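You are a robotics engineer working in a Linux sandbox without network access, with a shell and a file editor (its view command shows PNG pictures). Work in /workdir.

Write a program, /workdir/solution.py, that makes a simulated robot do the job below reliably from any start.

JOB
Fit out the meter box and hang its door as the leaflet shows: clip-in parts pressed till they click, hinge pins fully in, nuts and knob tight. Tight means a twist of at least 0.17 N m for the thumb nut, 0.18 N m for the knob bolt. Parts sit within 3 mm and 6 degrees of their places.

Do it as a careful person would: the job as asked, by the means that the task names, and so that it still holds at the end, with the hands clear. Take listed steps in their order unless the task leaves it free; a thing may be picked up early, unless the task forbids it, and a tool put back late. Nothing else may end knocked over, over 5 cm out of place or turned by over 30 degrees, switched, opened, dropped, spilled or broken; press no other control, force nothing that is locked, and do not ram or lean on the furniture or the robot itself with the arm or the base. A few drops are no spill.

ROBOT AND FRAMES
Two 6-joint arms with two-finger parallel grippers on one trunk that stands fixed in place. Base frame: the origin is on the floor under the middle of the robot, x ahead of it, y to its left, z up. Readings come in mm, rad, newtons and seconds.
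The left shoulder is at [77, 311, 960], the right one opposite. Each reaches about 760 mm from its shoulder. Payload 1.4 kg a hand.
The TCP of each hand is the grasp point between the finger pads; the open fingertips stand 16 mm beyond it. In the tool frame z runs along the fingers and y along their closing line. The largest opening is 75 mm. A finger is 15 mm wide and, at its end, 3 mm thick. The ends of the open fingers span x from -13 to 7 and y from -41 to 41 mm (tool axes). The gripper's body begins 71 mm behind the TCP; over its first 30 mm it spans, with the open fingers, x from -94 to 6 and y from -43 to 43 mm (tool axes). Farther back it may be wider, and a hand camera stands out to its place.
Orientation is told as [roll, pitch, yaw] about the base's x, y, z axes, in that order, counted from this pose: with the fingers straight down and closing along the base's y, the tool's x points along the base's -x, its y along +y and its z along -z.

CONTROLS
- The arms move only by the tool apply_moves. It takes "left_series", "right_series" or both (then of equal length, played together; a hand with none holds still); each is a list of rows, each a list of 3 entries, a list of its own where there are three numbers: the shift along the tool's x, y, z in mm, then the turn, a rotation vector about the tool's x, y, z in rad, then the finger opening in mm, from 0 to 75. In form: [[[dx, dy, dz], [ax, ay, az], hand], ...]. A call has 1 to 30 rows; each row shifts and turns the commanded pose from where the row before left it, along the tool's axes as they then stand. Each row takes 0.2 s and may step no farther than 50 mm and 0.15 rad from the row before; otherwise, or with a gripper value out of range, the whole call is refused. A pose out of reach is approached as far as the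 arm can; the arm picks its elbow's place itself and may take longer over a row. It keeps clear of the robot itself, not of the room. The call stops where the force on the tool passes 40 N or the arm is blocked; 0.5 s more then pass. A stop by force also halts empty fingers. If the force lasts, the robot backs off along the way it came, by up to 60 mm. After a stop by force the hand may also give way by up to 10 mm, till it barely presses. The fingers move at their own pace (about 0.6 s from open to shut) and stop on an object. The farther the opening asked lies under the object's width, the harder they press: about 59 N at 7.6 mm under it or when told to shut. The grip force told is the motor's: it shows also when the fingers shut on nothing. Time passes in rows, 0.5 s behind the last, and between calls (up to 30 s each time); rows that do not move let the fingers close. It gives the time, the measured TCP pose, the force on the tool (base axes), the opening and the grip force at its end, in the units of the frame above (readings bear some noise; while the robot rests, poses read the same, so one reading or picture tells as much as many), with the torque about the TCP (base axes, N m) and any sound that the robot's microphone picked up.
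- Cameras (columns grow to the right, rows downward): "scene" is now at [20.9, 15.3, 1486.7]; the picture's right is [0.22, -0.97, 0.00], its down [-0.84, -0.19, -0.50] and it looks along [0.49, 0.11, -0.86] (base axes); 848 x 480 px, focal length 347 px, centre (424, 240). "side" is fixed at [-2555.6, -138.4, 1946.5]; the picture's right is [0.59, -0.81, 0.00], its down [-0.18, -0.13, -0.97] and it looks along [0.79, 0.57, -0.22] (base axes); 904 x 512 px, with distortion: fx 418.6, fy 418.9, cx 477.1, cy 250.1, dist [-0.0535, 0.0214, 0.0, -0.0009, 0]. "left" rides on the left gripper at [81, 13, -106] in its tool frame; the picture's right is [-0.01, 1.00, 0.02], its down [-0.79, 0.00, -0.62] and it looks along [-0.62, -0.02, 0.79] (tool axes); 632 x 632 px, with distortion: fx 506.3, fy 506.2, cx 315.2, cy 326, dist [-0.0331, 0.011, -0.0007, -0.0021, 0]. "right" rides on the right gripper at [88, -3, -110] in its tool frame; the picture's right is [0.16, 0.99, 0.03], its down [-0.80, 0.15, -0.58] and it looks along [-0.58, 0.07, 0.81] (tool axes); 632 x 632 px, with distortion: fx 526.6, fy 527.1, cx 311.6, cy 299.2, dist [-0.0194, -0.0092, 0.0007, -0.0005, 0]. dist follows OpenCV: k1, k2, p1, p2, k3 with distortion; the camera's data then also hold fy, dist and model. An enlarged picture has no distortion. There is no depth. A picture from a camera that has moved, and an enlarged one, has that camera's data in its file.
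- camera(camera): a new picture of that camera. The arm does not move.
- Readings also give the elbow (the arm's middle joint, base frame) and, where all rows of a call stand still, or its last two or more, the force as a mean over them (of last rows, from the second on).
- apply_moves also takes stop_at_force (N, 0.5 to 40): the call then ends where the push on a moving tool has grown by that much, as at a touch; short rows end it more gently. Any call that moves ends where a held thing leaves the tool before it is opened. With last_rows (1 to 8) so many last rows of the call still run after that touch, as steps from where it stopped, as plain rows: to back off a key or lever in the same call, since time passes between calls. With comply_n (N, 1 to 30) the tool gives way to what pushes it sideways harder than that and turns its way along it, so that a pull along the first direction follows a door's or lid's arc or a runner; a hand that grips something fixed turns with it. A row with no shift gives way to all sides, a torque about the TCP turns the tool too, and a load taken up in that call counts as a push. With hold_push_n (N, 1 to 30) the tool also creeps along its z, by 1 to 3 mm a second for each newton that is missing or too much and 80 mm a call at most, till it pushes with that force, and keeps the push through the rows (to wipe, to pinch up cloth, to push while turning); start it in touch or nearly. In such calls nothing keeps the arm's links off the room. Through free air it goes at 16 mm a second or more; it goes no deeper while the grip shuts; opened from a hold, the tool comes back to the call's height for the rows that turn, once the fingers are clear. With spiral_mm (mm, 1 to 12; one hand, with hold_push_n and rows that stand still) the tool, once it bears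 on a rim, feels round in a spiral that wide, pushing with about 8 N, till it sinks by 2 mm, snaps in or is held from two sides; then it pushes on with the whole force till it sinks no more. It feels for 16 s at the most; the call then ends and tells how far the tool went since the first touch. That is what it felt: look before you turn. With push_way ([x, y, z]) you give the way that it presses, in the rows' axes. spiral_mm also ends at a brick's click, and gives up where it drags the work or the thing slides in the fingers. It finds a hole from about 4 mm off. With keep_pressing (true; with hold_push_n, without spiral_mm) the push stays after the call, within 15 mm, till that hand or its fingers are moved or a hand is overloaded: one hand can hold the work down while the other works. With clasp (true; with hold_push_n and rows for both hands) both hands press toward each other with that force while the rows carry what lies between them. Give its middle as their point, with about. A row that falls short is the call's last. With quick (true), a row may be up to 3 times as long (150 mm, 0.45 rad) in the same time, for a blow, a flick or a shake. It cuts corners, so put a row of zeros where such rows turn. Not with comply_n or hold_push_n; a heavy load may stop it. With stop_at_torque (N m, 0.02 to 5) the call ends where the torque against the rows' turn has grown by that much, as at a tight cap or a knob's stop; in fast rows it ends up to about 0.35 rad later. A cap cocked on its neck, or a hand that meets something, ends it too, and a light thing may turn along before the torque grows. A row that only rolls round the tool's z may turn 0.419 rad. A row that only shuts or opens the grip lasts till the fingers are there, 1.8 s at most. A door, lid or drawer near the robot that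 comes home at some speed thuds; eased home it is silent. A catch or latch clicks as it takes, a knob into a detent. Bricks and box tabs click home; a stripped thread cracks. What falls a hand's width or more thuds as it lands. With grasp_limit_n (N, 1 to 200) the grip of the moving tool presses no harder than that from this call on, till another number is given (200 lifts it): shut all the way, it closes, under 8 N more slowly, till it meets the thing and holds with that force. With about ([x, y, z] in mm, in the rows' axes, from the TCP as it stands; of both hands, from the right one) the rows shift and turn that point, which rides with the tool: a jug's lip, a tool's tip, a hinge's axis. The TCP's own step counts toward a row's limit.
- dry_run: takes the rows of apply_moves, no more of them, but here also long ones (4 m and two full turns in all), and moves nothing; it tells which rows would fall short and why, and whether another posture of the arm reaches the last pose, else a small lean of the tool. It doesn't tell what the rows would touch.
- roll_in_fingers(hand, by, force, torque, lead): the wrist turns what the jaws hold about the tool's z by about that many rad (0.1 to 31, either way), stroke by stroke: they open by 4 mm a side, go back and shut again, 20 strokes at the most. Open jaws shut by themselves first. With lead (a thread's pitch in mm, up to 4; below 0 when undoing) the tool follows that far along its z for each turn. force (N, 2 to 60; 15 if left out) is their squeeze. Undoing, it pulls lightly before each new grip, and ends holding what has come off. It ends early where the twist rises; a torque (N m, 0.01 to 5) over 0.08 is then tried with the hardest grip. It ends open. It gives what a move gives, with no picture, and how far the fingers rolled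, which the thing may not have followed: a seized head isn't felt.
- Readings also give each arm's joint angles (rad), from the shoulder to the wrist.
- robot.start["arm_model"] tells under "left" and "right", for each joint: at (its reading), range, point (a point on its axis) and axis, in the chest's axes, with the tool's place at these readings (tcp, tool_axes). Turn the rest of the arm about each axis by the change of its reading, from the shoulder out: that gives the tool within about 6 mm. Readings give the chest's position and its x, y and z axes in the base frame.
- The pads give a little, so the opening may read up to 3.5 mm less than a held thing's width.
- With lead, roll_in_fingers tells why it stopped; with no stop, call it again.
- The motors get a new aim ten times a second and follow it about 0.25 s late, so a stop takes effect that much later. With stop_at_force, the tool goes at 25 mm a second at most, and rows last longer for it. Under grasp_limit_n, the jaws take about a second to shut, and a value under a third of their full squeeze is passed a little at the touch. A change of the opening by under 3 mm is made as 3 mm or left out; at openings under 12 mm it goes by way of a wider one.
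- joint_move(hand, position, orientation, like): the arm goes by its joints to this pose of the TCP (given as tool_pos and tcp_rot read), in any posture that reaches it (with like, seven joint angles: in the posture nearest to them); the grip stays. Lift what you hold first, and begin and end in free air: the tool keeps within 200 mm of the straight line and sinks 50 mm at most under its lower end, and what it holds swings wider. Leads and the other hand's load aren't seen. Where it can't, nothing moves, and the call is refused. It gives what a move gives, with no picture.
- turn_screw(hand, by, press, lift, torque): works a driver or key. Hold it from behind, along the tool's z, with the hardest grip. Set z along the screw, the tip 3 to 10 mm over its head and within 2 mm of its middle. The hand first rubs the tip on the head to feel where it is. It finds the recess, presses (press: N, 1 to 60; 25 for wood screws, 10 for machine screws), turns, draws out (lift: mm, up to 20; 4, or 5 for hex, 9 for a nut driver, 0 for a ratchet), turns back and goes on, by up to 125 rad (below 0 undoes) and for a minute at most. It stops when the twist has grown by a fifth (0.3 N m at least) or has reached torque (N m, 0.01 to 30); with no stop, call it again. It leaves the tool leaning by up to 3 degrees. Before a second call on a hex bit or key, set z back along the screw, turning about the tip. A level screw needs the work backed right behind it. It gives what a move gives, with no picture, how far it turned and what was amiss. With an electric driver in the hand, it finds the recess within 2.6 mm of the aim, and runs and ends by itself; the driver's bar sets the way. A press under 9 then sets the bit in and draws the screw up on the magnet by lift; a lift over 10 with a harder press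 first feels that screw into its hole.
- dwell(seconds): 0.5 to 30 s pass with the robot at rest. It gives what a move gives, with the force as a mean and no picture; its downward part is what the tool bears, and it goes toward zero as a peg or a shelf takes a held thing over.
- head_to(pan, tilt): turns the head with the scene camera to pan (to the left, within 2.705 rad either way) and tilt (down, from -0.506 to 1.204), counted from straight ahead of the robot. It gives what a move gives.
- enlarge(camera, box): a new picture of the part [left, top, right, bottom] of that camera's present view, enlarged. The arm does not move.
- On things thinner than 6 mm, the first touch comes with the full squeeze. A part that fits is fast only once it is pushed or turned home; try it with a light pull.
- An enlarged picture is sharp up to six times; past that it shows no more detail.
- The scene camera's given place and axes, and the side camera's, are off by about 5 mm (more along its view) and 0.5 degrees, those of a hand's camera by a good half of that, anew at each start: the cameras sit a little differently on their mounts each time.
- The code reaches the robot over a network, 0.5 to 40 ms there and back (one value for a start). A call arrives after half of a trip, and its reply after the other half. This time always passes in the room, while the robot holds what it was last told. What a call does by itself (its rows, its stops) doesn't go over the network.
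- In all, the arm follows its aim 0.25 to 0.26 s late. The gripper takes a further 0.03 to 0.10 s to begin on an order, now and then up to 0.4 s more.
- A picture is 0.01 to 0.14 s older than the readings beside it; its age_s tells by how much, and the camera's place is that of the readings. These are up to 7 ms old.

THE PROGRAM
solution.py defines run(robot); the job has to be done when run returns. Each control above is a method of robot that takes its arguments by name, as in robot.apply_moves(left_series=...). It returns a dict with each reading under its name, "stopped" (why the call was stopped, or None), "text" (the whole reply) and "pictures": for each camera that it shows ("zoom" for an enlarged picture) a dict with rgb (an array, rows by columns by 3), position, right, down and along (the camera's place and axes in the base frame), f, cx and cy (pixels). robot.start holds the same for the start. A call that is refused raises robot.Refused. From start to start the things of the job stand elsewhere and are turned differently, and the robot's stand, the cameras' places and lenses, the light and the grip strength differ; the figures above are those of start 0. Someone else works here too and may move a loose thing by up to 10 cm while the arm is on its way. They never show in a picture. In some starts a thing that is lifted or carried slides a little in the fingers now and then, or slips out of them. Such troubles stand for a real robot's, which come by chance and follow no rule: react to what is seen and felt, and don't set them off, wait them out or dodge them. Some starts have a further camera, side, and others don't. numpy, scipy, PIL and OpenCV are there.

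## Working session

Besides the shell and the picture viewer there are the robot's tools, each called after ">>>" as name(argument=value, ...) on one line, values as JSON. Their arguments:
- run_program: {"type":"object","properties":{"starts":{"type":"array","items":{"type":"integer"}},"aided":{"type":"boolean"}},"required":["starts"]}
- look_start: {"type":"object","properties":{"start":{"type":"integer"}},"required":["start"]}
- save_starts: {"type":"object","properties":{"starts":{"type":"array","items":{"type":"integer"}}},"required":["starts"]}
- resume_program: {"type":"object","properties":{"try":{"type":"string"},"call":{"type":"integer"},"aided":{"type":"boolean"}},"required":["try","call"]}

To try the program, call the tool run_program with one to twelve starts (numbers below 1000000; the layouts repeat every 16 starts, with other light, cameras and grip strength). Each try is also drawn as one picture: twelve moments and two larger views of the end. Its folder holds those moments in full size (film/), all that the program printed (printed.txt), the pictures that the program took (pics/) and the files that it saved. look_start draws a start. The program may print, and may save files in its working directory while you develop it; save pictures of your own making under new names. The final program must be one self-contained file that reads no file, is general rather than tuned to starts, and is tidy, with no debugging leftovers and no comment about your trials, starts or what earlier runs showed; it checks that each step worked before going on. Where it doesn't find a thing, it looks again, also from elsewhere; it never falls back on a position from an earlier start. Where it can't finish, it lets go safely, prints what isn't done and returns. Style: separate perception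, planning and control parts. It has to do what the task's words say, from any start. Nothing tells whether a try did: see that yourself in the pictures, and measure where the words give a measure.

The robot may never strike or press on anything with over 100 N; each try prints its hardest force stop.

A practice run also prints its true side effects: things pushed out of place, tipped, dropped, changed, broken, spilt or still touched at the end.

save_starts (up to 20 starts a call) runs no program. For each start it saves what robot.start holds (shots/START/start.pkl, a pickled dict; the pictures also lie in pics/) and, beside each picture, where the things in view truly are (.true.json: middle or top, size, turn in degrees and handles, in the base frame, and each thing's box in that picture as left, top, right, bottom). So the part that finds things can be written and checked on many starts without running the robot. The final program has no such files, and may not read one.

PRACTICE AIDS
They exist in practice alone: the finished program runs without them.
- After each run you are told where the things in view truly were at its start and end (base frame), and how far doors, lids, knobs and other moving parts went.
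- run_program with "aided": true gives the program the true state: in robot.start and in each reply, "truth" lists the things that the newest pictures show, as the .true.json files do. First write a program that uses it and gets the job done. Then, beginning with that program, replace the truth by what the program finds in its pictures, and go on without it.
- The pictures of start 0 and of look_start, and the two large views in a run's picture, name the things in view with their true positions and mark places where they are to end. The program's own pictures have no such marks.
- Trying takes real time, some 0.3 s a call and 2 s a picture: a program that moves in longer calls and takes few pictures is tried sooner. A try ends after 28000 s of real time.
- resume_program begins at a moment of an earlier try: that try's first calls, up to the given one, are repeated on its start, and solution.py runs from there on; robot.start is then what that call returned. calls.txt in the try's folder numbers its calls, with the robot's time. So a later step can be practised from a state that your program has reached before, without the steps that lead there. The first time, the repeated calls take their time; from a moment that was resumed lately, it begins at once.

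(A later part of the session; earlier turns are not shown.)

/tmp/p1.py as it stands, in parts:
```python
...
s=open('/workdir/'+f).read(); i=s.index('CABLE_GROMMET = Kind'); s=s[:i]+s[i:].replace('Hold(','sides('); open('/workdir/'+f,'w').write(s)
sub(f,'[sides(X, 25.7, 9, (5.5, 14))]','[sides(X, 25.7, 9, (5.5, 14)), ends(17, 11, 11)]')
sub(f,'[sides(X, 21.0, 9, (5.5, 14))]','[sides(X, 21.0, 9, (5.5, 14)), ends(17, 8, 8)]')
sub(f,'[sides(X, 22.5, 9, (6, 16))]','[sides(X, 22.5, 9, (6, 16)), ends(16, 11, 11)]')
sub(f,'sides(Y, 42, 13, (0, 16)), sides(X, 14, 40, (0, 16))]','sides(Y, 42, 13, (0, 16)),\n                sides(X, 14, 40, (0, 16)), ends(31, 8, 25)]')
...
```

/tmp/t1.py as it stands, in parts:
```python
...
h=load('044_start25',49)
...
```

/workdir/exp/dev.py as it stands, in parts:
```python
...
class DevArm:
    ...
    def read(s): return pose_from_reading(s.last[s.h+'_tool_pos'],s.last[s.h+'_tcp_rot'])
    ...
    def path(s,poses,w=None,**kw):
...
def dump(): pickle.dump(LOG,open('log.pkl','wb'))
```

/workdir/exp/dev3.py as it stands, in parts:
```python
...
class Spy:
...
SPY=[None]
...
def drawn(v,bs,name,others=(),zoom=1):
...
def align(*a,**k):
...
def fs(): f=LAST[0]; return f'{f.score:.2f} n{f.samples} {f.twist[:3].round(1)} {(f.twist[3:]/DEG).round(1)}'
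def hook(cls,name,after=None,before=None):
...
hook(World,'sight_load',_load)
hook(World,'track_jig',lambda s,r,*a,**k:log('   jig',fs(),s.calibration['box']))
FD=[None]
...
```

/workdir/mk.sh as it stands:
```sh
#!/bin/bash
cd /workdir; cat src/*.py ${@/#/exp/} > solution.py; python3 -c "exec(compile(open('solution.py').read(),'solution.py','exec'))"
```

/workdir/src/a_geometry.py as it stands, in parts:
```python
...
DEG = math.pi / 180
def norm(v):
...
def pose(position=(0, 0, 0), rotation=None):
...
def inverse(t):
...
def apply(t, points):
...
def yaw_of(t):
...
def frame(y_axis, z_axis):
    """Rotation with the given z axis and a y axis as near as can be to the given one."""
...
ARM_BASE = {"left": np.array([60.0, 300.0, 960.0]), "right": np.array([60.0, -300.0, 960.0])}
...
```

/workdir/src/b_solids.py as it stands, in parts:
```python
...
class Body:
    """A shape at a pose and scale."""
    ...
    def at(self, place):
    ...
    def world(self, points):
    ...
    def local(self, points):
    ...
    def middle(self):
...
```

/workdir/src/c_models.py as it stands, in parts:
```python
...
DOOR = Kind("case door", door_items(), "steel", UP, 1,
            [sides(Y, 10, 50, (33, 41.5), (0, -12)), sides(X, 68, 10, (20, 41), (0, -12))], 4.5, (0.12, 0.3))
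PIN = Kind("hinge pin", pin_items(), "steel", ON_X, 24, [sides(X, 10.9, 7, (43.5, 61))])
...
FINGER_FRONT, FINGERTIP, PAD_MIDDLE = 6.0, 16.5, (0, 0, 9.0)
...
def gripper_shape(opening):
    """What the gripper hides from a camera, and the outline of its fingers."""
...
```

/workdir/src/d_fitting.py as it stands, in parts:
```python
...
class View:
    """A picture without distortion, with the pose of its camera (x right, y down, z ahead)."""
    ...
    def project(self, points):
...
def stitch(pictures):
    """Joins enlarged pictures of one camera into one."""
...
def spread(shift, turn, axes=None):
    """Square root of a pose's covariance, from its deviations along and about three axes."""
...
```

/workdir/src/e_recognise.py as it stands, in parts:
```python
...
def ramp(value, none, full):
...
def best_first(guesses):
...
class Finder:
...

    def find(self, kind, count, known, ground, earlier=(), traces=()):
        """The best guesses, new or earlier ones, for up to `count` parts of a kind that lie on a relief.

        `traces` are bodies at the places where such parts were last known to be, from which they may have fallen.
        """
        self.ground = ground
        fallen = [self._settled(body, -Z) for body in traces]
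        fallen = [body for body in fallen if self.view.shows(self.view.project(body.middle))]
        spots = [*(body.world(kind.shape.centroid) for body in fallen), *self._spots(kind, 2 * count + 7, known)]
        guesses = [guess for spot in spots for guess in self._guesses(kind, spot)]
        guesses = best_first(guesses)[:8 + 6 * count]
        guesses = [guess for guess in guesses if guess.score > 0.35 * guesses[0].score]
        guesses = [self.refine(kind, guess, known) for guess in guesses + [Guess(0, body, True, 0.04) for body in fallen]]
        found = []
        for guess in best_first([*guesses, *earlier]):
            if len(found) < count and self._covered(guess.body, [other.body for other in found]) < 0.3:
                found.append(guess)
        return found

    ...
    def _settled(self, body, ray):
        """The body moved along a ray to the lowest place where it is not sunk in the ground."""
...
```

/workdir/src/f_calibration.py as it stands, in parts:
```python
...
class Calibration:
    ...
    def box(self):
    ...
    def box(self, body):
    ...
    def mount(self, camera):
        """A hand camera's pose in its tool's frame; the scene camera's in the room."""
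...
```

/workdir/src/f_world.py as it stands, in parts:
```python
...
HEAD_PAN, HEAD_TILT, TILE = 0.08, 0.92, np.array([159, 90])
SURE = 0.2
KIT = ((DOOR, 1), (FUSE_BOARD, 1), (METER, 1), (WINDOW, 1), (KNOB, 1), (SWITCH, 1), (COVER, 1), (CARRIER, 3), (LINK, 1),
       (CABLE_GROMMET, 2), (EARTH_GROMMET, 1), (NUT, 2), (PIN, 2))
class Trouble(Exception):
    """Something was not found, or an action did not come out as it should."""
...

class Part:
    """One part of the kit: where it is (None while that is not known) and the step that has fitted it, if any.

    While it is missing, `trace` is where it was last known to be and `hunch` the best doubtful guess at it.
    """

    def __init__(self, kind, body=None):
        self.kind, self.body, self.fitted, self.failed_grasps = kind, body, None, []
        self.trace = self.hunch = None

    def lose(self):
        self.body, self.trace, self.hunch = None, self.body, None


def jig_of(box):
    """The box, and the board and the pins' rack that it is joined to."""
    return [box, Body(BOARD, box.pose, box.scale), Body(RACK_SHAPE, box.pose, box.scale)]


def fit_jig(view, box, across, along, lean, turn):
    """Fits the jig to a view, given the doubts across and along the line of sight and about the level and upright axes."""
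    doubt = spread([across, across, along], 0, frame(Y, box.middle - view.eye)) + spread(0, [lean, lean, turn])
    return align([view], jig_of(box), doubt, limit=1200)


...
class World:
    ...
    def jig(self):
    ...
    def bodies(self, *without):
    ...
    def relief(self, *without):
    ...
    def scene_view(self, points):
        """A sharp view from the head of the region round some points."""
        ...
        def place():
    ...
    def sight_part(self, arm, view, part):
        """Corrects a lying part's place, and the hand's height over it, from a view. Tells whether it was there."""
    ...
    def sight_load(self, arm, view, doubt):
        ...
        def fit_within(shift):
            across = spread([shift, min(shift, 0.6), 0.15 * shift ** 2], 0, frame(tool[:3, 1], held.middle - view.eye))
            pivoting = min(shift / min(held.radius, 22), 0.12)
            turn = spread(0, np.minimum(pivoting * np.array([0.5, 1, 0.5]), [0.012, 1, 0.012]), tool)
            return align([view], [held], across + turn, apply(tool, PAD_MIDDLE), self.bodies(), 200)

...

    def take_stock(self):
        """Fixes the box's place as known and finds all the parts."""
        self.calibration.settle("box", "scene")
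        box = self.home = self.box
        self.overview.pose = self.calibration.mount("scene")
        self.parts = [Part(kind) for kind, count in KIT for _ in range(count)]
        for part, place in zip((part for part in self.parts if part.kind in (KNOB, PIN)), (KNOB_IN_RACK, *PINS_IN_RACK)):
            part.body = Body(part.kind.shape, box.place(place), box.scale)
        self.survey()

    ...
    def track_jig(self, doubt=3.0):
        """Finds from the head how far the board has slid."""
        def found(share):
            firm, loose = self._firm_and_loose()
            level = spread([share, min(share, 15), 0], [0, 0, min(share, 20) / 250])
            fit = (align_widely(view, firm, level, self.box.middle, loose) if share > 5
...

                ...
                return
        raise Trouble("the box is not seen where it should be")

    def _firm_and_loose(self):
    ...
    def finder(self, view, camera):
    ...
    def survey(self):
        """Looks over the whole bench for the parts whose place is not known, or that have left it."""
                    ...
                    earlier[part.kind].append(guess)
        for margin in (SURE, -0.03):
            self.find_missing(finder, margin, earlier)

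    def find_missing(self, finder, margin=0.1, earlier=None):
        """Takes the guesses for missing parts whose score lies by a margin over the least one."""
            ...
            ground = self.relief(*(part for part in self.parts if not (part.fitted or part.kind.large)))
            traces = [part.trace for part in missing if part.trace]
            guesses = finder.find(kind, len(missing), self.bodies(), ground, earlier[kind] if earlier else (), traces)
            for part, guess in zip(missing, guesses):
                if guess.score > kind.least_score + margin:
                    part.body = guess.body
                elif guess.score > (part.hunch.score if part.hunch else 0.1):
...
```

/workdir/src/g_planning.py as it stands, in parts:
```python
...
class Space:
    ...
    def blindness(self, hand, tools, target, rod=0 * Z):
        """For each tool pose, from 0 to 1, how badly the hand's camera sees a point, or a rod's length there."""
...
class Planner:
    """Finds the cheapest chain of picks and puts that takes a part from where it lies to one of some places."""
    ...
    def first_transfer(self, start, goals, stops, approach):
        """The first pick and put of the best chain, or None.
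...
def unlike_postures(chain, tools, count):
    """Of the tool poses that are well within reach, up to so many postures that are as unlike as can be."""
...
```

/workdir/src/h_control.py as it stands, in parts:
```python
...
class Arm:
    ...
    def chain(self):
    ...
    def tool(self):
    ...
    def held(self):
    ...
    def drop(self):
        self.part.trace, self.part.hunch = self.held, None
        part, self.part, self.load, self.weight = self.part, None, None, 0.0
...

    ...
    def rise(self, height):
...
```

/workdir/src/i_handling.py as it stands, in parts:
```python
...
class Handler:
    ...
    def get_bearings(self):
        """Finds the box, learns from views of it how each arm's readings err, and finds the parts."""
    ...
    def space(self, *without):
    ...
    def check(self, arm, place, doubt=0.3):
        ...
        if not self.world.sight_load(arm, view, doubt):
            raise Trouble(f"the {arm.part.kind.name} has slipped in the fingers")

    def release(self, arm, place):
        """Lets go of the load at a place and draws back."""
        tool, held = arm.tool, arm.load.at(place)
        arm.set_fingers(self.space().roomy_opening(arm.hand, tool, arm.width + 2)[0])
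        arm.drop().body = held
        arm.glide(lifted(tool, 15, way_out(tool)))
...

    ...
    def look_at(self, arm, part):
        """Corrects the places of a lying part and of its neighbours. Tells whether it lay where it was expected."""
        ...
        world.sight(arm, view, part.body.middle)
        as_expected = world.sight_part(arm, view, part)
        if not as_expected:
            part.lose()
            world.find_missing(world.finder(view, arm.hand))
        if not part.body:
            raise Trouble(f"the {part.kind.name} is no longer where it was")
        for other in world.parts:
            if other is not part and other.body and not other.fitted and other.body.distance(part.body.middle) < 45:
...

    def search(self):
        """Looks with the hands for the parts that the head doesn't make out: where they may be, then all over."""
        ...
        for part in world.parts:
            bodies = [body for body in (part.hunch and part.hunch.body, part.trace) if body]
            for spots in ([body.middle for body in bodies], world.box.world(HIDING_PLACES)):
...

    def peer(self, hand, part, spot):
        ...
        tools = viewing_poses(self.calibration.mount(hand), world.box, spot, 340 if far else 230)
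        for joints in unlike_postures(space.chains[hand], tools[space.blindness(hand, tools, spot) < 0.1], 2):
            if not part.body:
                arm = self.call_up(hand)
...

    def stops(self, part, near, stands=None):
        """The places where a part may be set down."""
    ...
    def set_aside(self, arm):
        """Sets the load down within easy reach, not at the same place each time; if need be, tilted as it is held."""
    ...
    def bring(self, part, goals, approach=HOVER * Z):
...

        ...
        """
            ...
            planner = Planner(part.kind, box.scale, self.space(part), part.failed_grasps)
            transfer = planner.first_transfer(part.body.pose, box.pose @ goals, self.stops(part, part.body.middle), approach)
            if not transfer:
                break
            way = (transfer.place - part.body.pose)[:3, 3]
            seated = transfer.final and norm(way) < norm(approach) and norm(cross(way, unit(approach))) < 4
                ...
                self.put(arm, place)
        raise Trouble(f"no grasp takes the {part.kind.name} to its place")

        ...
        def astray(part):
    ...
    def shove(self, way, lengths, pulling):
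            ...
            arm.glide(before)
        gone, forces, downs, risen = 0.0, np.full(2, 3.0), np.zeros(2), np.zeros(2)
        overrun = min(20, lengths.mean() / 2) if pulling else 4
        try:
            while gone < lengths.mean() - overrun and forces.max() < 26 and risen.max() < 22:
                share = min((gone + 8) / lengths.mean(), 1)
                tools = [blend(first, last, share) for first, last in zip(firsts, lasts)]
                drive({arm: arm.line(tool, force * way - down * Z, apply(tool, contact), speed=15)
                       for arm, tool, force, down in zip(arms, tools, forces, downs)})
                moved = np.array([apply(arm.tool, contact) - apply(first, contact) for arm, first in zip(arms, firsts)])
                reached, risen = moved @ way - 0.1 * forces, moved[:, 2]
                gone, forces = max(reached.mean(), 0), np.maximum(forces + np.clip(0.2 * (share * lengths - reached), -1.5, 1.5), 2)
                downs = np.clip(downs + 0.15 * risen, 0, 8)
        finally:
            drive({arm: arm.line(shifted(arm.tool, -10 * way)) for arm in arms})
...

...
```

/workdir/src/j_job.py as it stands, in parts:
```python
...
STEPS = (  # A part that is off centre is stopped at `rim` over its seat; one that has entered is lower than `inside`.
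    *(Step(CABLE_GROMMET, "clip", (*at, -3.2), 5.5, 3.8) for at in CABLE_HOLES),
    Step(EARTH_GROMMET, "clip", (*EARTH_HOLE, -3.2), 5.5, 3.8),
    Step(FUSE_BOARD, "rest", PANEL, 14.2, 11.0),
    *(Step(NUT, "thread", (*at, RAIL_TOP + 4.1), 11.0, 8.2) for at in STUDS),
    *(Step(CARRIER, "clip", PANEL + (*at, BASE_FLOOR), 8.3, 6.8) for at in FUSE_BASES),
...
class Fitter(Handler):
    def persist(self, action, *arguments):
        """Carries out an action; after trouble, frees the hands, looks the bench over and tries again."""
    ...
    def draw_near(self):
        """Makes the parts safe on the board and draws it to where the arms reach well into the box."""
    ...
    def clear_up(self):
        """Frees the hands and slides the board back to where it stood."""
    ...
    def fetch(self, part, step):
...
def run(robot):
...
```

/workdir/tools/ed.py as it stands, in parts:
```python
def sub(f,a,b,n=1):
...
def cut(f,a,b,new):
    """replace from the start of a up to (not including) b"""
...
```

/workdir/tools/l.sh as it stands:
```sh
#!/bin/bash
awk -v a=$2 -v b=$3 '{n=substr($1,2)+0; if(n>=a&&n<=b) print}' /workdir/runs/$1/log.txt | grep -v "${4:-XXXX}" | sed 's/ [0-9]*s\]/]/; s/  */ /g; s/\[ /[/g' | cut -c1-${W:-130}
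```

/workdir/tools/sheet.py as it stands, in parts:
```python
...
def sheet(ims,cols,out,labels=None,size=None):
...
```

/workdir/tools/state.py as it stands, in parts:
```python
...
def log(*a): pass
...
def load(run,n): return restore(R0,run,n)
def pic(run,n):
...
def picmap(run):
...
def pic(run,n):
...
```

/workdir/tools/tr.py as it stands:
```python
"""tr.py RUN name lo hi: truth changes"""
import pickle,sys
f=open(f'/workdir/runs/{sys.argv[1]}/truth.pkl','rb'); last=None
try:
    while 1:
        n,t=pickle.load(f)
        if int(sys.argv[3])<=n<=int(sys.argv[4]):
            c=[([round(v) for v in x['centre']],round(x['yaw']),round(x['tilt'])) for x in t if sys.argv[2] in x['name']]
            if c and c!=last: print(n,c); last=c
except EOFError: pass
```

```bash
cd /workdir/tools && export OMP_NUM_THREADS=1; W=150 ./l.sh 046_start27 1057 1077; W=150 ./l.sh 046_start27 1646 1667; python tr.py 046_start27 "carrier" 1055 1080; python tr.py 046_start27 "cover" 1644 1670; W=150 ./l.sh 046_start32 2240 2470 | grep "find\|TROUB" | head -30; python tr.py 046_start32 "hinge" 2238 2260; W=170 ./l.sh 046_start31 1098 1114; cat > scn.py <<'E'
"""scn.py COLS RUN:n@x,y,z,r ... : crop of the stitched head view ending at call n round a point"""
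from state import *
def scene(h,run,n):
    ns=[]
    while n in picmap(run) and picmap(run)[n].endswith('zoom.png') and len(ns)<12: ns.insert(0,n); n-=1
    return View(stitch([pic(run,k) for k in ns]),h.world.calibration.mount('scene'))
def before(run,n):
    st=sorted(int(os.path.basename(x)[5:-4]) for x in glob.glob(f'/workdir/runs/{run}/state*.pkl')); return load(run,max([s for s in st if s<=n] or st[:1]))
if __name__=='__main__':
    ims=[];L=[]
    for a in sys.argv[2:]:
        a,w=a.split('@'); *p,r=map(int,w.split(',')); run,n=a.split(':'); v=scene(before(run,int(n)),run,int(n)); x,y=v.project(p).astype(int)
        ims.append(cv2.resize(v.rgb[max(y-r,0):y+r,max(x-r,0):x+r],(380,380),interpolation=cv2.INTER_CUBIC)); L.append(run[-2:]+' '+n)
    sheet(ims,int(sys.argv[1]),'/tmp/s.jpg',L)
E
```

```text
[1057] TROUBLE DROP fuse carrier from [477. 22. 874.]
[1057] carry_out:2520 fit:2549 clip_in:2596 offers:2572 hover:2252 travel:2190 _fly:2811 fly:2111 cut_drive:2809 
[1057] SAVED 1790s real 236s cpu
[1065] jig 0.49 n1200 [-0.8 -0.4 0. ] [0. 0. -0.] [469.71 160.58 769.89 -1.43 0.94]
[1077] recheck cable grommet [233. 417. 758.] 0.43 0.46 n165 [0.2 -0.9 -0. ] [-0.6 0.5 0.1]
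[1077] find fuse carrier [(0.46, array([406., -2., 773.]))]
[1077] find cable grommet [(0.43, array([233., 417., 758.]))]
[1077] find fuse carrier [(0.46, array([406., -2., 773.]))]
[1077] find cable grommet [(0.43, array([233., 417., 758.]))]
[1077] survey missing []
[1077] TROUBLE no grasp takes the fuse carrier to its place
[1077] _run_code:88 <module>:75 run:2819 <lambda>:2777 persist:2479 carry_out:2520 fit:2542 fetch:2532 bring:2377 
[1077] SAVED 1811s real 245s cpu
[1646] TROUBLE DROP terminal cover from [467. 191. 823.]
[1646] carry_out:2520 fit:2549 clip_in:2596 offers:2572 hover:2252 travel:2190 _fly:2811 fly:2111 cut_drive:2809 
[1646] SAVED 2743s real 333s cpu
[1655] jig 0.56 n1200 [-0.1 -0. 0. ] [0. 0. -0.] [470. 159.9 769.89 -1.43 0.94]
[1667] recheck cable grommet [233. 416. 758.] 0.47 0.46 n165 [-0.5 -0.7 -0. ] [0.7 0.1 0.1]
[1667] find terminal cover [(0.71, array([427., 170., 792.]))]
[1667] find cable grommet [(0.47, array([233., 416., 758.]))]
[1667] find cable grommet [(0.47, array([233., 416., 758.]))]
[1667] survey missing []
[1667] TROUBLE no grasp takes the terminal cover to its place
[1667] _run_code:88 <module>:75 run:2819 <lambda>:2777 persist:2479 carry_out:2520 fit:2542 fetch:2532 bring:2377 
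[1667] SAVED 2761s real 338s cpu
1055 [([349, -37, 800], -149, 1), ([513, 110, 803], 99, 1), ([509, 140, 802], 98, 1)]
1056 [([393, -2, 775], -70, 180), ([513, 110, 803], 99, 1), ([509, 140, 802], 98, 1)]
1644 [([365, -76, 794], 30, 0)]
1645 [([412, 170, 795], 119, 145)]
[2257] find thumb nut [(0.25, array([528., -4., 840.]))]
[2257] find hinge pin [(0.15, array([302., 499., 754.]))]
[2257] find thumb nut [(0.25, array([528., -4., 840.]))]
[2257] find hinge pin [(0.15, array([302., 499., 754.]))]
[2259] find thumb nut []
[2259] find hinge pin [(0.06, array([454., 543., 751.]))]
[2261] find thumb nut []
[2261] find hinge pin [(0.16, array([422., 587., 751.]))]
[2264] find thumb nut [(0.0, array([706., 30., 753.]))]
[2264] find hinge pin [(0.01, array([301., 25., 763.]))]
[2266] find thumb nut [(-0.04, array([465., -89., 767.]))]
[2266] find hinge pin [(0.03, array([303., 14., 761.]))]
[2271] find thumb nut [(-0.16, array([398., -66., 833.]))]
[2271] find hinge pin [(0.06, array([304., -22., 761.]))]
[2273] find thumb nut [(0.0, array([843., 125., 753.]))]
[2273] find hinge pin [(0.34, array([617., -322., 764.]))]
[2278] find thumb nut []
[2280] find thumb nut []
[2282] find thumb nut []
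[2284] find thumb nut [(0.0, array([618., -18., 766.]))]
[2287] find thumb nut [(0.0, array([509., -139., 769.]))]
[2291] find thumb nut []
[2294] find thumb nut [(0.09, array([524., 12., 840.]))]
[2296] find thumb nut [(0.0, array([482., -125., 769.]))]
[2298] find thumb nut [(0.0, array([616., 3., 766.]))]
[2300] find thumb nut [(0.29, array([522., -2., 840.]))]
[2302] find thumb nut []
[2304] find thumb nut [(0.0, array([402., -69., 787.]))]
[2310] find thumb nut [(0.0, array([678., 44., 756.]))]
[2312] find thumb nut [(0.27, array([520., 34., 840.]))]
2238 [([323, 430, 778], -180, 91), ([560, 238, 762], 159, 90)]
[1100] sight 0.44 n292 [-0. 0.4 -0.7] [0. 0.1 0.2]
[1100] part fuse carrier 0.58 n161 [-1.4 0.3 -0.4] [0.1 1.1 2. ]
[1102] home [0.7 -0.3 -1. ]
[1103] sight 0.48 n206 [0.5 -0.4 -0.1] [0. -0. -0.]
[1103] part fuse carrier 0.52 n158 [-0.1 1.3 -0.5] [0.8 -0.1 1.2]
[1106] load 0.52 n197 [0.1 0.3 -0.2] [0.7 -0.6 -0.5] w 10.1
[1106] pick fuse carrier right 11.0 reads 10.1 lean 29 grip 57.8 tip [-0.1 -0.2 22.5] plan [0. 0. 23.9]
[1108] sight 0.52 n500 [0.1 0.6 0.5] [0. -0.2 -0. ]
[1108] load 0.52 n198 [-0.1 0.1 0.2] [-0.1 0.9 0.2] w 10.0
[1108] off [-0.5 -1.8 15.6] [-0.5 -0.2 0.4] lean 28
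[1110] sight 0.49 n500 [0.5 -0.4 -0.3] [-0.1 -0. -0. ]
[1110] load 0.50 n194 [0.6 0.2 -0.4] [-0. -0.6 -0.1] w 10.0
[1110] off [-0.6 -1.2 14.9] [-0.1 0.1 0.1] lean 29
[1112] sight 0.51 n500 [-0.3 0.4 0.7] [0. 0. 0.1]
[1112] load 0.55 n174 [0.8 0.3 -0.6] [-0.3 -0.9 0.3] w 10.0
[1112] off [-0.2 0.8 4.7] [0.3 -0.1 0.1] lean 29
[1112] misfit 4.8 [-0.2 0.7]
[1113] push 10 [1. 1.4 3.2] [-2.0, -1.6, 11.2]
[1114] NOTE heard: snap | stopped in row 3 (right hand): the force on the tool passed its limit at 40 N (the readings are from after the stop); the commanded pose is now 
[1114] TROUBLE stopped in row 3 (right hand): the force on the tool passed its limit at 40 N (the readings are from
[1114] after the stop); the commanded pose is now the measured one carry_out:2520 fit:2549 clip_in:2599 press:2590 glide:2092 follow:2089 drive:2140 
[1114] SAVED 2035s real 294s cpu
```

```bash
cd /workdir/tools && export OMP_NUM_THREADS=1; python tr.py 046_start27 "cable grommet" 356 400 | head -3; python tr.py 046_start31 "door" 1330 1350; grep -A1 "TROUBLE stopped" ../runs/046_start30/log.txt | cut -c1-200 | tail -6; python scn.py 4 046_start27:1077@400,0,775,130 046_start27:1667@420,170,790,130 046_start27:1667@233,416,758,100 046_start31:1348@492,67,830,520
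```

```text
356 [([380, 233, 776], -73, 0), ([319, 385, 796], 67, 0)]
357 [([380, 233, 776], -73, 0), ([419, 160, 782], 27, 0)]
1330 [([512, 373, 803], 90, 1)]
1332 [([500, 204, 890], -19, 4)]
1333 [([491, 72, 839], -88, 0)]
--
[4346 9251s] TROUBLE stopped in row 8 (right hand): the force on the tool passed its limit at 40 N (the readings are from
[4346 9251s]  after the stop); the commanded pose is now the measured one _run_code:88 <module>:75 run:2823 clear_up:2527 <lambda>:2777 persist:2479 slide_jig:2404 shove:2424 drive:2140 
--
[4443 9460s] TROUBLE stopped in row 5 (right hand): the force on the tool passed its limit at 40 N (the readings are from
[4443 9460s]  after the stop); the commanded pose is now the measured one _run_code:88 <module>:75 run:2823 clear_up:2527 <lambda>:2777 persist:2479 slide_jig:2404 shove:2424 drive:2140 
```

View /tmp/s.jpg

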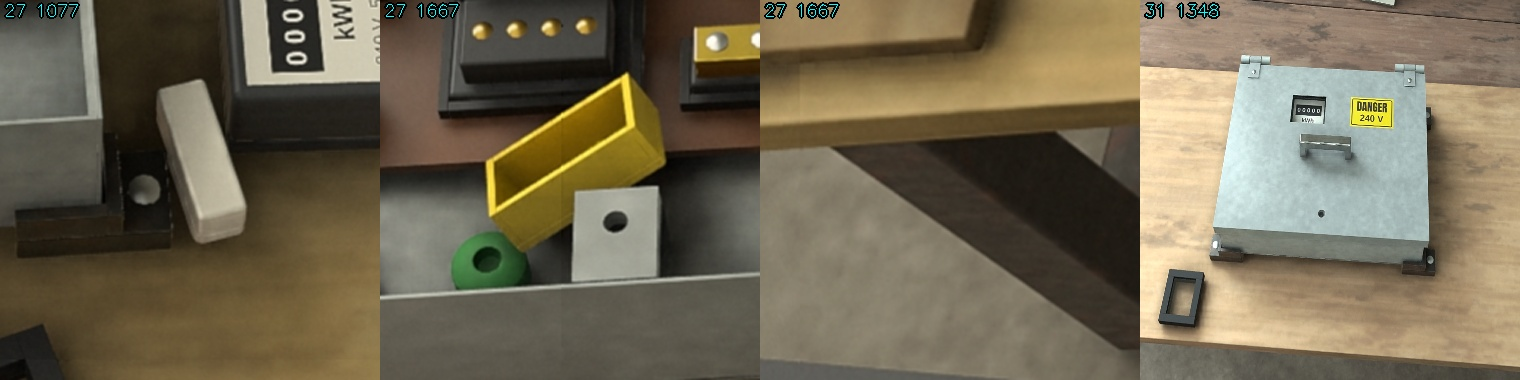

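```bash
cd /workdir/tools && export OMP_NUM_THREADS=1; W=150 ./l.sh 046_start30 4250 5000 | grep "jig\|TROUB\|home off\|NOTE" | head -30; grep -h "home off" ../runs/04[2456]*/printed.txt; grep -c "passed its limit" ../runs/04[2456]*/printed.txt | tr '\n' ' '; python q.py 046_start30 4346 4443; awk '$1>=4325 && $1<=4348' ../runs/046_start30/calls.txt | tr '\n' ';' | cut -c1-900
```

```text
[4260] jig 0.64 n726 [0. 0.1 0. ] [0. 0. -0.] [506.06 -30.54 763.1 -1.66 0.99]
[4283] jig 0.66 n472 [-0. -0.1 0. ] [0. 0. 0.] [506.04 -30.68 763.1 -1.66 0.99]
[4291] jig 0.66 n472 [0. 0. 0.] [0. 0. 0.] [506.05 -30.67 763.1 -1.66 0.99]
[4312] jig 0.67 n472 [-0. 0. 0.] [0. 0. -0.] [506.04 -30.67 763.1 -1.66 0.99]
[4346] NOTE stopped in row 8 (right hand): the force on the tool passed its limit at 40 N (the readings are from after the stop); the commanded pose i
[4346] TROUBLE stopped in row 8 (right hand): the force on the tool passed its limit at 40 N (the readings are from
[4359] jig 0.47 n713 [1.3 0.4 0. ] [0. 0. 0.] [530.98 -28.59 763.1 -1.61 0.99]
[4365] jig 0.47 n716 [1.7 0.5 0. ] [0. 0. 0.1] [531.42 -28.52 763.1 -1.61 0.99]
[4385] jig 0.56 n468 [0.3 -0.7 0. ] [0. 0. -0.1] [531.76 -29.16 763.1 -1.61 0.99]
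[4392] jig 0.57 n467 [0. 0. 0.] [0. 0. -0.] [531.78 -29.14 763.1 -1.61 0.99]
[4411] jig 0.57 n467 [0. -0. 0.] [0. 0. -0.] [531.78 -29.15 763.1 -1.61 0.99]
[4443] NOTE stopped in row 5 (right hand): the force on the tool passed its limit at 40 N (the readings are from after the stop); the commanded pose i
[4443] TROUBLE stopped in row 5 (right hand): the force on the tool passed its limit at 40 N (the readings are from
[4456] jig 0.49 n710 [0.9 0.4 0. ] [0. 0. -0.] [561.11 -29.69 763.1 -1.59 0.99]
[4462] jig 0.49 n710 [0.8 0.4 0. ] [0. 0. -0.1] [561.02 -29.72 763.1 -1.59 0.99]
[4482] jig 0.57 n465 [1.3 -0.6 0. ] [0. 0. 0.] [562.3 -30.29 763.1 -1.59 0.99]
[4489] jig 0.56 n466 [-0.1 0. 0. ] [0. 0. -0.] [562.24 -30.28 763.1 -1.59 0.99]
[4505] jig 0.57 n466 [0.1 -0. 0. ] [0. 0. 0.] [562.31 -30.29 763.1 -1.59 0.99]
[4550] jig 0.50 n720 [1.1 0.2 0. ] [0. 0. -0.] [648.95 -26.83 763.1 -1.63 0.99]
[4550] home off [-8. -5.] -0.7 8635s real 1378s cpu
[1570 2626s] home off [20. -6.] 1.5 3827s real 133s cpu
[1702 2947s] home off [1. 4.] 0.7 4429s real 169s cpu
[1634 2733s] home off [-2. -7.] -2.3 4085s real 155s cpu
[1335 2353s] home off [-1. -6.] 2.1 3355s real 133s cpu
[1292 2212s] home off [19. -7.] -0.8 3111s real 125s cpu
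[1394 2494s] home off [ 0. -0.] -0.7 3384s real 142s cpu
[1480 2579s] home off [-2.  3.] -0.1 3646s real 126s cpu
[1266 2143s] home off [-2. -6.] 0.7 3110s real 128s cpu
[1695 2708s] home off [29. -5.] -1.1 3936s real 159s cpu
[2136 2315s] home off [-29.  -3.] 1.3 3577s real 415s cpu
[4550 9655s] home off [-8. -5.] -0.7 8635s real 1378s cpu
[3645 7432s] home off [-12.  -8.] -0.3 6576s real 801s cpu
../runs/042_start19/printed.txt:0 ../runs/042_start20/printed.txt:0 ../runs/042_start22/printed.txt:0 ../runs/042_start23/printed.txt:0 ../runs/044_start21/printed.txt:0 ../runs/044_start24/printed.txt:1 ../runs/044_start25/printed.txt:0 ../runs/044_start26/printed.txt:0 ../runs/045_start25/printed.txt:0 ../runs/045_start27/printed.txt:0 ../runs/045_start28/printed.txt:0 ../runs/045_start29/printed.txt:0 ../runs/046_start27/printed.txt:0 ../runs/046_start30/printed.txt:2 ../runs/046_start31/printed.txt:1 ../runs/046_start32/printed.txt:0 4333 right tcp [ 381. -111.  836.] cam [ 247. -125.  836.] wrist [ 276. -132.  971.] lean 53 q [ 38.  10. 147. -25.  24.  30.] margin 0.46 off [ 0.1  0.3  0.4  1.6  0.6 -1.3]
4429 right tcp [ 410. -115.  837.] cam [ 277. -133.  837.] wrist [ 306. -137.  972.] lean 53 q [ 33.  13. 142. -25.  19.  24.] margin 0.58 off [ 0.1  0.3  0.4  1.6  0.6 -1.3]
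4325 9214.5 s joint_move;4326 9220.3 s apply_moves;4327 9220.4 s camera;4328 9226.4 s apply_moves;4329 9232.4 s apply_moves;4330 9232.5 s camera;4331 9234.5 s apply_moves;4332 9239.5 s apply_moves;4333 9239.6 s camera;4334 9241.7 s apply_moves;4335 9243.6 s apply_moves;4336 9244.8 s apply_moves;4337 9245.9 s apply_moves;4338 9247.1 s apply_moves;4339 9248.2 s apply_moves;4340 9249.4 s apply_moves;4341 9251.4 s apply_moves;4342 9252.5 s apply_moves;4343 9254.1 s apply_moves;4344 9255.8 s apply_moves;4345 9256.6 s joint_move;4346 9262.4 s apply_moves;4347 9263.1 s joint_move;4348 9267.9 s apply_moves;
```

```bash
cd /workdir/tools && export OMP_NUM_THREADS=1; cat > b_home.py <<'E'
from state import *
for run in sorted(os.path.basename(r) for r in glob.glob('/workdir/runs/'+sys.argv[1]+'_*')):
    txt=open(f'/workdir/runs/{run}/log.txt').read()
    cps=[(int(m[1]),m[2]) for m in re.finditer(r'\[(\d+) \d+s\] CHECKPOINT (.*?) \d+s real',txt)]
    if not cps or cps[-1][1]!='end' or len(cps)<4: continue
    s=''
    for n,_ in (cps[1],cps[-2],cps[-1]):
        w=load(run,n).world; s+=f' | {w.home.local(w.box.pose[:3,3])[:2].round()} {(yaw_of(w.box.pose)-yaw_of(w.home.pose))/DEG:.1f}'
    print(run,w.home.pose[:2,3].round(),round(yaw_of(w.home.pose)/DEG),s)
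E
python b_home.py '04[2456]'
```

```text
042_start19 [654. 118.] -94  | [   9. -148.] -4.8 | [   9. -148.] -4.8 | [20. -6.] 1.5
042_start22 [657.  38.] -90  | [  -3. -163.] 1.8 | [  -5. -163.] 1.8 | [1. 4.] 0.7
042_start23 [581. -14.] -94  | [   6. -105.] -1.1 | [   6. -105.] -1.1 | [-2. -7.] -2.3
044_start21 [614. 107.] -85  | [   1. -142.] -0.8 | [   0. -143.] -0.6 | [-1. -6.] 2.1
044_start24 [595. 133.] -90  | [  10. -121.] -2.8 | [   9. -122.] -2.9 | [19. -7.] -0.8
044_start26 [669.  93.] -84  | [   3. -158.] -1.4 | [   2. -159.] -1.2 | [ 0. -0.] -0.7
045_start25 [569. 144.] -89  | [  -2. -105.] -0.7 | [  -2. -106.] -0.6 | [-2.  3.] -0.1
045_start28 [606. 179.] -86  | [  -0. -148.] -0.5 | [  -1. -148.] -0.2 | [-2. -6.] 0.7
045_start29 [634. 147.] -91  | [  19. -166.] -10.6 | [  18. -165.] -10.6 | [29. -5.] -1.1
046_start27 [594. 170.] -84  | [  -4. -132.] 1.7 | [  -5. -132.] 2.1 | [-29.  -3.] 1.3
046_start30 [653. -35.] -93  | [   2. -150.] -2.2 | [   3. -150.] -2.5 | [-8. -5.] -0.7
046_start32 [559.  68.] -90  | [ -4. -77.] 1.8 | [ -3. -78.] 1.8 | [-12.  -8.] -0.3
```

```bash
cd /workdir/tools && export OMP_NUM_THREADS=1; W=150 ./l.sh 046_start27 2075 2140 | grep "jig\|TROUB\|home off\|NOTE\|sight" | tail; awk '$1>=2104 && $1<=2130 {printf "%s:%s ",$1,$2}' ../runs/046_start27/calls.txt; python q.py 046_start27 2108 2115; ls ../runs/046_start27 ../runs/046_start27/film | grep -v state | tr '\n' ' '
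```

```text
[2078] CHECKPOINT sight window 3402s real 411s cpu
[2088] jig 0.45 n744 [-0.9 -0.7 0. ] [0. 0. -0.] [470. 160.61 769.89 -1.43 0.94]
[2102] sight 0.46 n174 [-0.7 -0.8 -0.9] [0. 0. -0.1]
[2105] sight 0.42 n140 [1.3 -0.5 0.6] [0. -0.3 0.1]
[2136] jig 0.53 n743 [0.4 0.3 0. ] [0. 0. -0.] [587.96 196.6 769.89 -1.44 0.94]
[2136] home off [-29. -3.] 1.3 3577s real 415s cpu
2104:2268.4 2105:2268.4 2106:2270.5 2107:2272.5 2108:2273.6 2109:2274.7 2110:2275.8 2111:2277.0 2112:2278.7 2113:2280.1 2114:2282.8 2115:2284.3 2116:2285.9 2117:2288.0 2118:2289.5 2119:2290.9 2120:2293.2 2121:2295.1 2122:2296.9 2123:2298.2 2124:2300.1 2125:2301.8 2126:2303.2 2127:2303.9 2128:2308.7 2129:2309.4 2130:2314.9 2105 right tcp [357.  45. 835.] cam [223.  -0. 842.] wrist [270.   3. 977.] lean 49 q [ 55.  25. 121. -10.  24.  31.] margin 0.29 off [ 0.1  0.6  0.4 -2.6  1.7  0.9]
2105 right tcp [357.  45. 835.] cam [223.  -0. 842.] wrist [270.   3. 977.] lean 49 q [ 55.  25. 121. -10.  24.  31.] margin 0.29 off [ 0.1  0.6  0.4 -2.6  1.7  0.9]
../runs/046_start27: calls.txt dbg film film.png log.txt pics printed.txt solution.py truth.pkl  ../runs/046_start27/film: 00_0s.png 01_53s.png 02_132s.png 03_218s.png 04_339s.png 05_535s.png 06_850s.png 07_1048s.png 08_1291s.png 09_1591s.png 10_1963s.png 11_2315s.png 
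```

```bash
cd /workdir && mkdir -p bak/40pre && cp src/*.py bak/40pre/ && cd tools && cat ed.py && cat > /tmp/e.py <<'E'
from ed import *
f='src/f_world.py'
cut(f,'class Part:','def jig_of','''class Part:
    """One part of the kit: where it is (None while that is not known) and the step that has fitted it, if any.

    It is `elusive` from a fall or a vain look on, till it is seen from close by. `trace` is where it was last known
    to be, `blanks` are the spots where it was then sought in vain, and `hunch` is the best doubtful guess at it.
    """

    def __init__(self, kind):
        self.kind, self.failed_grasps, self.elusive, self.blanks = kind, [], False, []
        self.body = self.fitted = self.trace = self.hunch = None

    def lose(self):
        self.body, self.trace, self.hunch = None, self.trace if self.elusive else self.body, None

    def settle(self, body):
        self.body, self.elusive, self.blanks = body, False, []

    def doubt(self, body):
        """How much it speaks against a guess that it lies far from the trace, or at a blank."""
        far = ramp(norm((body.middle - self.trace.middle)[:2]), 130, 350) if self.trace else 0
        return 0.15 * far + 0.2 * sum(norm(body.middle - blank) < 20 for blank in self.blanks)


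''')
sub(f,'''            traces = [part.trace for part in missing if part.trace]
            guesses = finder.find(kind, len(missing), self.bodies(), ground, earlier[kind] if earlier else (), traces)
            for part, guess in zip(missing, guesses):
                if guess.score > kind.least_score + margin:
''','''            guesses = finder.find(kind, missing, self.bodies(), ground, earlier[kind] if earlier else ())
            for part, guess in zip(sorted(missing, key=lambda part: part.elusive), guesses):
                if guess.score > kind.least_score + (max(margin, LIKELY) if part.elusive else margin):
''')
sub(f,'SURE = 0.2\n','SURE, LIKELY, POSSIBLE = 0.2, 0.1, -0.03\n')
sub(f,'(SURE, -0.03)','(SURE, POSSIBLE)')
sub(f,'margin=0.1, earlier','margin=LIKELY, earlier')
sub(f,'''            pivoting = min(shift / min(held.radius, 22), 0.12)
''','''            pivoting = min(shift / (400 if arm.part.kind is PIN else min(held.radius, 22)), 0.12)
''')
sub(f,'''    def take_stock(self):''','''    def sight_slant(self, arm):
        """Corrects from the head how a held pin slants toward the hand's camera, which that camera can't tell."""
        tool, held, (firm, loose) = arm.tool, arm.held, self._firm_and_loose()
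        view = self.scene_view(held.corners)
        view.blockers = [Body(gripper_shape(round(arm.width)), tool)]
        view.pose = inverse(align([view], firm, spread([0.8, 0.8, 0], 0), held.middle, loose + [held]).motion) @ view.pose
        sight = frame(tool[:3, 1], held.middle - apply(tool, arm.chain.camera))
        doubt = spread([0.2, 0.2, 1.2], 0, sight) + spread(0, [0, 0.06, 0], tool)
        fit = align([view], [held], doubt, apply(tool, PAD_MIDDLE), self.bodies(), 200)
        if fit.score > 0.3 and fit.samples > 50:
            arm.load = held.at(inverse(tool) @ fit.motion @ held.pose)

    def take_stock(self):''')
sub(f,'''        raise Trouble("the box is not seen where it should be")''','''        if all(part.body for part in self.parts if part.kind.large):
            raise Trouble("the box is not seen where it should be")''')
sub(f,'''"""Finds from the head how far the board has slid."""''','''"""Finds from the head how far the board has slid, unless a large part that has fallen hides the box."""''')
f='src/e_recognise.py'
cut(f,'    def find(self','        fallen = [body for','''    def find(self, kind, parts, known, ground, earlier=()):
        """The best guesses, new or earlier ones, for some missing parts of a kind that lie on a relief."""
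        self.ground, count = ground, len(parts)
        fallen = [self._settled(part.trace, -Z) for part in parts if part.trace]
''')
sub(f,'''        found = []
        for guess in best_first([*guesses, *earlier]):
''','''        found = []
        for guess in best_first(guess._replace(score=guess.score - min(part.doubt(guess.body) for part in parts))
                                for guess in [*guesses, *earlier]):
''')
f='src/h_control.py'
sub(f,'self.part.trace, self.part.hunch = self.held, None','self.part.trace, self.part.hunch, self.part.elusive = self.held, None, True')
f='src/i_handling.py'
sub(f,'arm.drop().body = held','arm.drop().settle(held)')
sub(f,'''        as_expected = world.sight_part(arm, view, part)
        if not as_expected:
            part.lose()
            world.find_missing(world.finder(view, arm.hand))
        if not part.body:
            raise Trouble(f"the {part.kind.name} is no longer where it was")
''','''        spot, as_expected = part.body.middle, world.sight_part(arm, view, part)
        if as_expected:
            part.settle(part.body)
        else:
            part.lose()
            world.find_missing(world.finder(view, arm.hand))
        if not part.body:
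            part.elusive, part.blanks = True, [*part.blanks, spot]
            raise Trouble(f"the {part.kind.name} is no longer where it was")
''')
sub(f,'(part.hunch and part.hunch.body, part.trace)','(part.trace, part.hunch and part.hunch.body)')
sub(f,'''            raise Trouble(f"the {arm.part.kind.name} has slipped in the fingers")
''','''            raise Trouble(f"the {arm.part.kind.name} has slipped in the fingers")
        if arm.part.kind is PIN:
            self.world.sight_slant(arm)
''')
sub(f,'''            transfer = planner.first_transfer(part.body.pose, box.pose @ goals, self.stops(part, part.body.middle), approach)
            if not transfer:
                break
''','''            choices = (self.stops(part, part.body.middle, stands) for stands in (part.kind.stands, part.kind.rests))
            transfers = (planner.first_transfer(part.body.pose, box.pose @ goals, stops, approach) for stops in choices)
            if not (transfer := next(filter(None, transfers), None)):
                break
''')
sub(f,'gone, forces, downs, risen = 0.0, np.full(2, 3.0), np.zeros(2), np.zeros(2)','gone, forces, steers, astray = 0.0, np.full(2, 3.0), np.zeros((2, 3)), np.zeros((2, 3))')
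sub(f,'and risen.max() < 22:','and astray[:, 2].max() < 22:')
sub(f,'force * way - down * Z,','force * way + steer,')
sub(f,'for arm, tool, force, down in zip(arms, tools, forces, downs)})','for arm, tool, force, steer in zip(arms, tools, forces, steers)})')
cut(f,'                reached, risen =','        finally:','''                reached, astray = moved @ way - 0.1 * forces, moved - np.outer(moved @ way, way)
                forces = np.maximum(forces + np.clip(0.2 * (share * lengths - reached), -1.5, 1.5), 2)
                gone, steers = max(reached.mean(), 0), np.clip(steers - (0.08, 0.08, 0.15) * astray, (-3, -3, -8), (3, 3, 0))
''')
E
PYTHONPATH=. python /tmp/e.py; grep -n "\.find(\|Part(" *.py ../exp/dev3.py | cut -c1-160; cat d_plan.py | head -40
```

```text
def sub(f,a,b,n=1):
    f='/workdir/'+f; s=open(f).read(); assert a in s,(f,a); open(f,'w').write(s.replace(a,b,n))
def cut(f,a,b,new):
    """replace from the start of a up to (not including) b"""
    f='/workdir/'+f; s=open(f).read(); i=s.index(a); j=s.index(b,i+1) if b else len(s); open(f,'w').write(s[:i]+new+s[j:])
b_load3.py:16:        arm=type('A',(),{})(); arm.part=Part(st.kind); arm.load=seat.at(s['load']); arm.pinched=apply(inverse(s['load']),PAD_MIDDLE); arm.looks=[]
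d_plan.py:8:    parts=[Part(K[k],Body(K[k].shape,M@p,s)) for k,p in Fd[n] if k not in('knob bolt','hinge pin')]+[Part(k,Body(k.shape,box.place(p),s)) for k,p in
d_plan2.py:6:    parts=[Part(K[k],Body(K[k].shape,M@p,s)) for k,p in Fd[n]]; p=next(p for p in parts if p.kind is kind); seat=box.place(pose(dict(SEATS)[kind]))
from calib import *
import time
J=pickle.load(open('/workdir/data/jigs2.pkl','rb')); Fd=pickle.load(open('/workdir/data/found.pkl','rb'))
K={k.name:k for k,_ in KIT}
cams={h:(85,0,-110) for h in HANDS}; offs={h:np.zeros(6) for h in HANDS}
for n in [int(a) for a in sys.argv[1:]] or range(16):
    T,s,_=J[n]; home=Body(BOX,T,s); M=pose(-T[:3,1]*np.clip(T[0,3]-WORKING_DISTANCE,0,LONGEST_PULL)); T=M@T; box=Body(BOX,T,s); jig=[Body(x,T,s) for x in(BOX,BOARD,RACK_SHAPE)]
    parts=[Part(K[k],Body(K[k].shape,M@p,s)) for k,p in Fd[n] if k not in('knob bolt','hinge pin')]+[Part(k,Body(k.shape,box.place(p),s)) for k,p in zip((KNOB,PIN,PIN),[KNOB_IN_RACK]+PINS_IN_RACK)]; o=f'{n:2d} x{T[0,3]:4.0f} y{T[1,3]:4.0f}'; t0=time.time()
    jig0=[b.at(home.pose) for b in jig]
    for p in parts: p.body=p.body.at(inverse(M)@p.body.pose)
    class H: world=type('W',(),dict(box=home,parts=parts))
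    for p in Handler.strays(H):
        rel=bench_relief(home,jig0+[q.body for q in parts if q is not p]); P=Planner(p.kind,s,Space(rel,home,AS_READ)); o+=' '+p.kind.name.split()[-1][:2]+':'
        for i in range(5):
            pl=resting_places(p.kind,home,rel,p.body.middle); t=P.first_transfer(p.body.pose,[x for x in pl if x[2,2]>.9],pl,HOVER*Z)
            if not t: o+='X'; break
            lean=lambda pl:math.acos(-(pl@t.grasp.tool)[2,2].clip(-1,1))/DEG
            o+=f'{t.grasp.hand[0].upper()}{lean(p.body.pose):.0f}>{lean(t.place):.0f}'; p.body=p.body.at(t.place)
            if t.final: break
    o+=' |'
    for p in parts: p.body=p.body.at(M@p.body.pose)
    for st in STEPS:
        kind=st.kind; seat=box.place(pose(st.seat,st.turn))
        p=min((p for p in parts if p.kind is kind and not p.fitted),key=lambda p:norm(p.body.middle-seat[:3,3])); goals=[seat]; o+=' '+kind.name.split()[-1][:2]+':'
        rel=bench_relief(home,jig+[q.body for q in parts if q is not p]); sp=Space(rel,home,AS_READ); P=Planner(kind,s,sp)
        for i in range(5):
            t=P.first_transfer(p.body.pose,goals,wide_resting_places(kind,box,home,rel) if kind.large else resting_places(kind,box,rel,p.body.middle),(st.rim*s+18)*seat[:3,2])
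            if not t: o+='X'; break
            lean=lambda pl:math.acos(-(pl@t.grasp.tool)[2,2].clip(-1,1))/DEG
            o+=f'{t.grasp.hand[0].upper()}{lean(p.body.pose):.0f}>{lean(t.place):.0f}'; p.body=p.body.at(t.place)
            if t.final: break
        p.body=p.body.at(seat); p.fitted=True
        if st.fastening=='thread':
            r=turning_stroke(kind,s,seat,sp); o+=f'({r[0][0]}{len(r[1])*7.5-7.5:.0f}@{math.acos(-r[1][0][2,2].clip(-1,1))/DEG:.0f})' if r else '(X)'
    print(o,f'{time.time()-t0:.0f}s',flush=True)
```

```bash
cd /workdir/tools && export OMP_NUM_THREADS=1 && cat > /tmp/e.py <<'E'
from ed import *
f='src/i_handling.py'
sub(f,'''        for joints in unlike_postures(space.chains[hand], tools[space.blindness(hand, tools, spot) < 0.1], 2):
''','''        good = (space.blindness(hand, tools, spot) < 0.1) & (np.abs(tools[:, 1, 3] - ARM_BASE[hand][1]) < 460)
        for joints in unlike_postures(space.chains[hand], tools[good], 2):
''')
sub(f,'''        raise Trouble(f"no grasp takes''','''        part.lose()
        self.search()
        raise Trouble(f"no grasp takes''')
sub('tools/d_plan.py','K={k.name','''_P=Part
def Part(k,b):
    p=_P(k); p.body=b; return p
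K={k.name''')
sub('exp/dev3.py',"hook(World,'track_jig'",'''Part.elusive=False; Part.blanks=[]
SV=[None]
hook(World,'scene_view',lambda s,r,*a:SV.__setitem__(0,r))
hook(World,'sight_slant',lambda s,r,arm:(log('   slant',fs()),drawn(SV[0],[arm.held]+s.jig[:1]+[p.body for p in s.parts if p.fitted and p.body],'slant')),
     lambda s,arm:pickle.dump((SPY[0].n,arm.hand,arm.tool,arm.load.pose,arm.width,s.box.pose),open('slant.pkl','ab')))
hook(World,'track_jig\'''')
E
PYTHONPATH=. python /tmp/e.py; cat > ../exp/p1.py <<'E'


def run(robot):
    SPY[0]=Spy(robot); f=Fitter(SPY[0]); f.get_bearings(); f.persist(f.search); f.draw_near()
    pins=[st for st in STEPS if st.kind is PIN]
    for st in STEPS:
        if st.kind in(DOOR,PIN): f.persist(f.carry_out,st)
    for st in pins:
        part=next(p for p in f.world.parts if p.fitted is st); part.fitted=None
        def out():
            arm,_=f.fetch(part,st); arm.rise(30); f.set_aside(arm); f.look_at(arm,part)
        f.persist(out); f.persist(f.carry_out,st)
    f.clear_up()
E
cd .. && ./mk.sh dev3.py p1.py && python -c "import solution" && cd tools && python - <<'E'
from scn import *
# offline: the head survey after the drops of run 046
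for run,n0,n in (('046_start27',358,378),('046_start31',171,191),('046_start31',1334,1348),('046_start27',1057,1077)):
    h=load(run,n0); w=h.world
    for a in h.arms.values():
        if a.part: p=a.drop()
    if n==1348: continue
    v=scene(h,run,n); w.scene_view=lambda pts:v; w.survey(); print(run,p.kind.name,p.body and p.body.middle.round(),p.hunch and p.hunch.score)
P=Planner(p.kind,w.box.scale,h.space(p)); st=STEPS[8]
for stands in (p.kind.stands,p.kind.rests):
    t=P.first_transfer(p.body.pose,[w.box.place(pose(st.seat))],h.stops(p,p.body.middle,stands),26*Z); print(t and (t.grasp.width,t.place[2,:3]))
print(p.body.pose)
E
```

```text
046_start27 cable grommet None 0.35753345525270014
046_start31 cable grommet None 0.21316524329824202
046_start27 fuse carrier [406.  -2. 773.] 0.4548845390505461
None
(np.float64(13.198438073702638), array([ 0., -1., -0.]))
[[ -0.33   0.95  -0.   406.12]
 [  0.95   0.33   0.    -1.58]
 [  0.     0.    -1.   788.1 ]
 [  0.     0.     0.     1.  ]]
```

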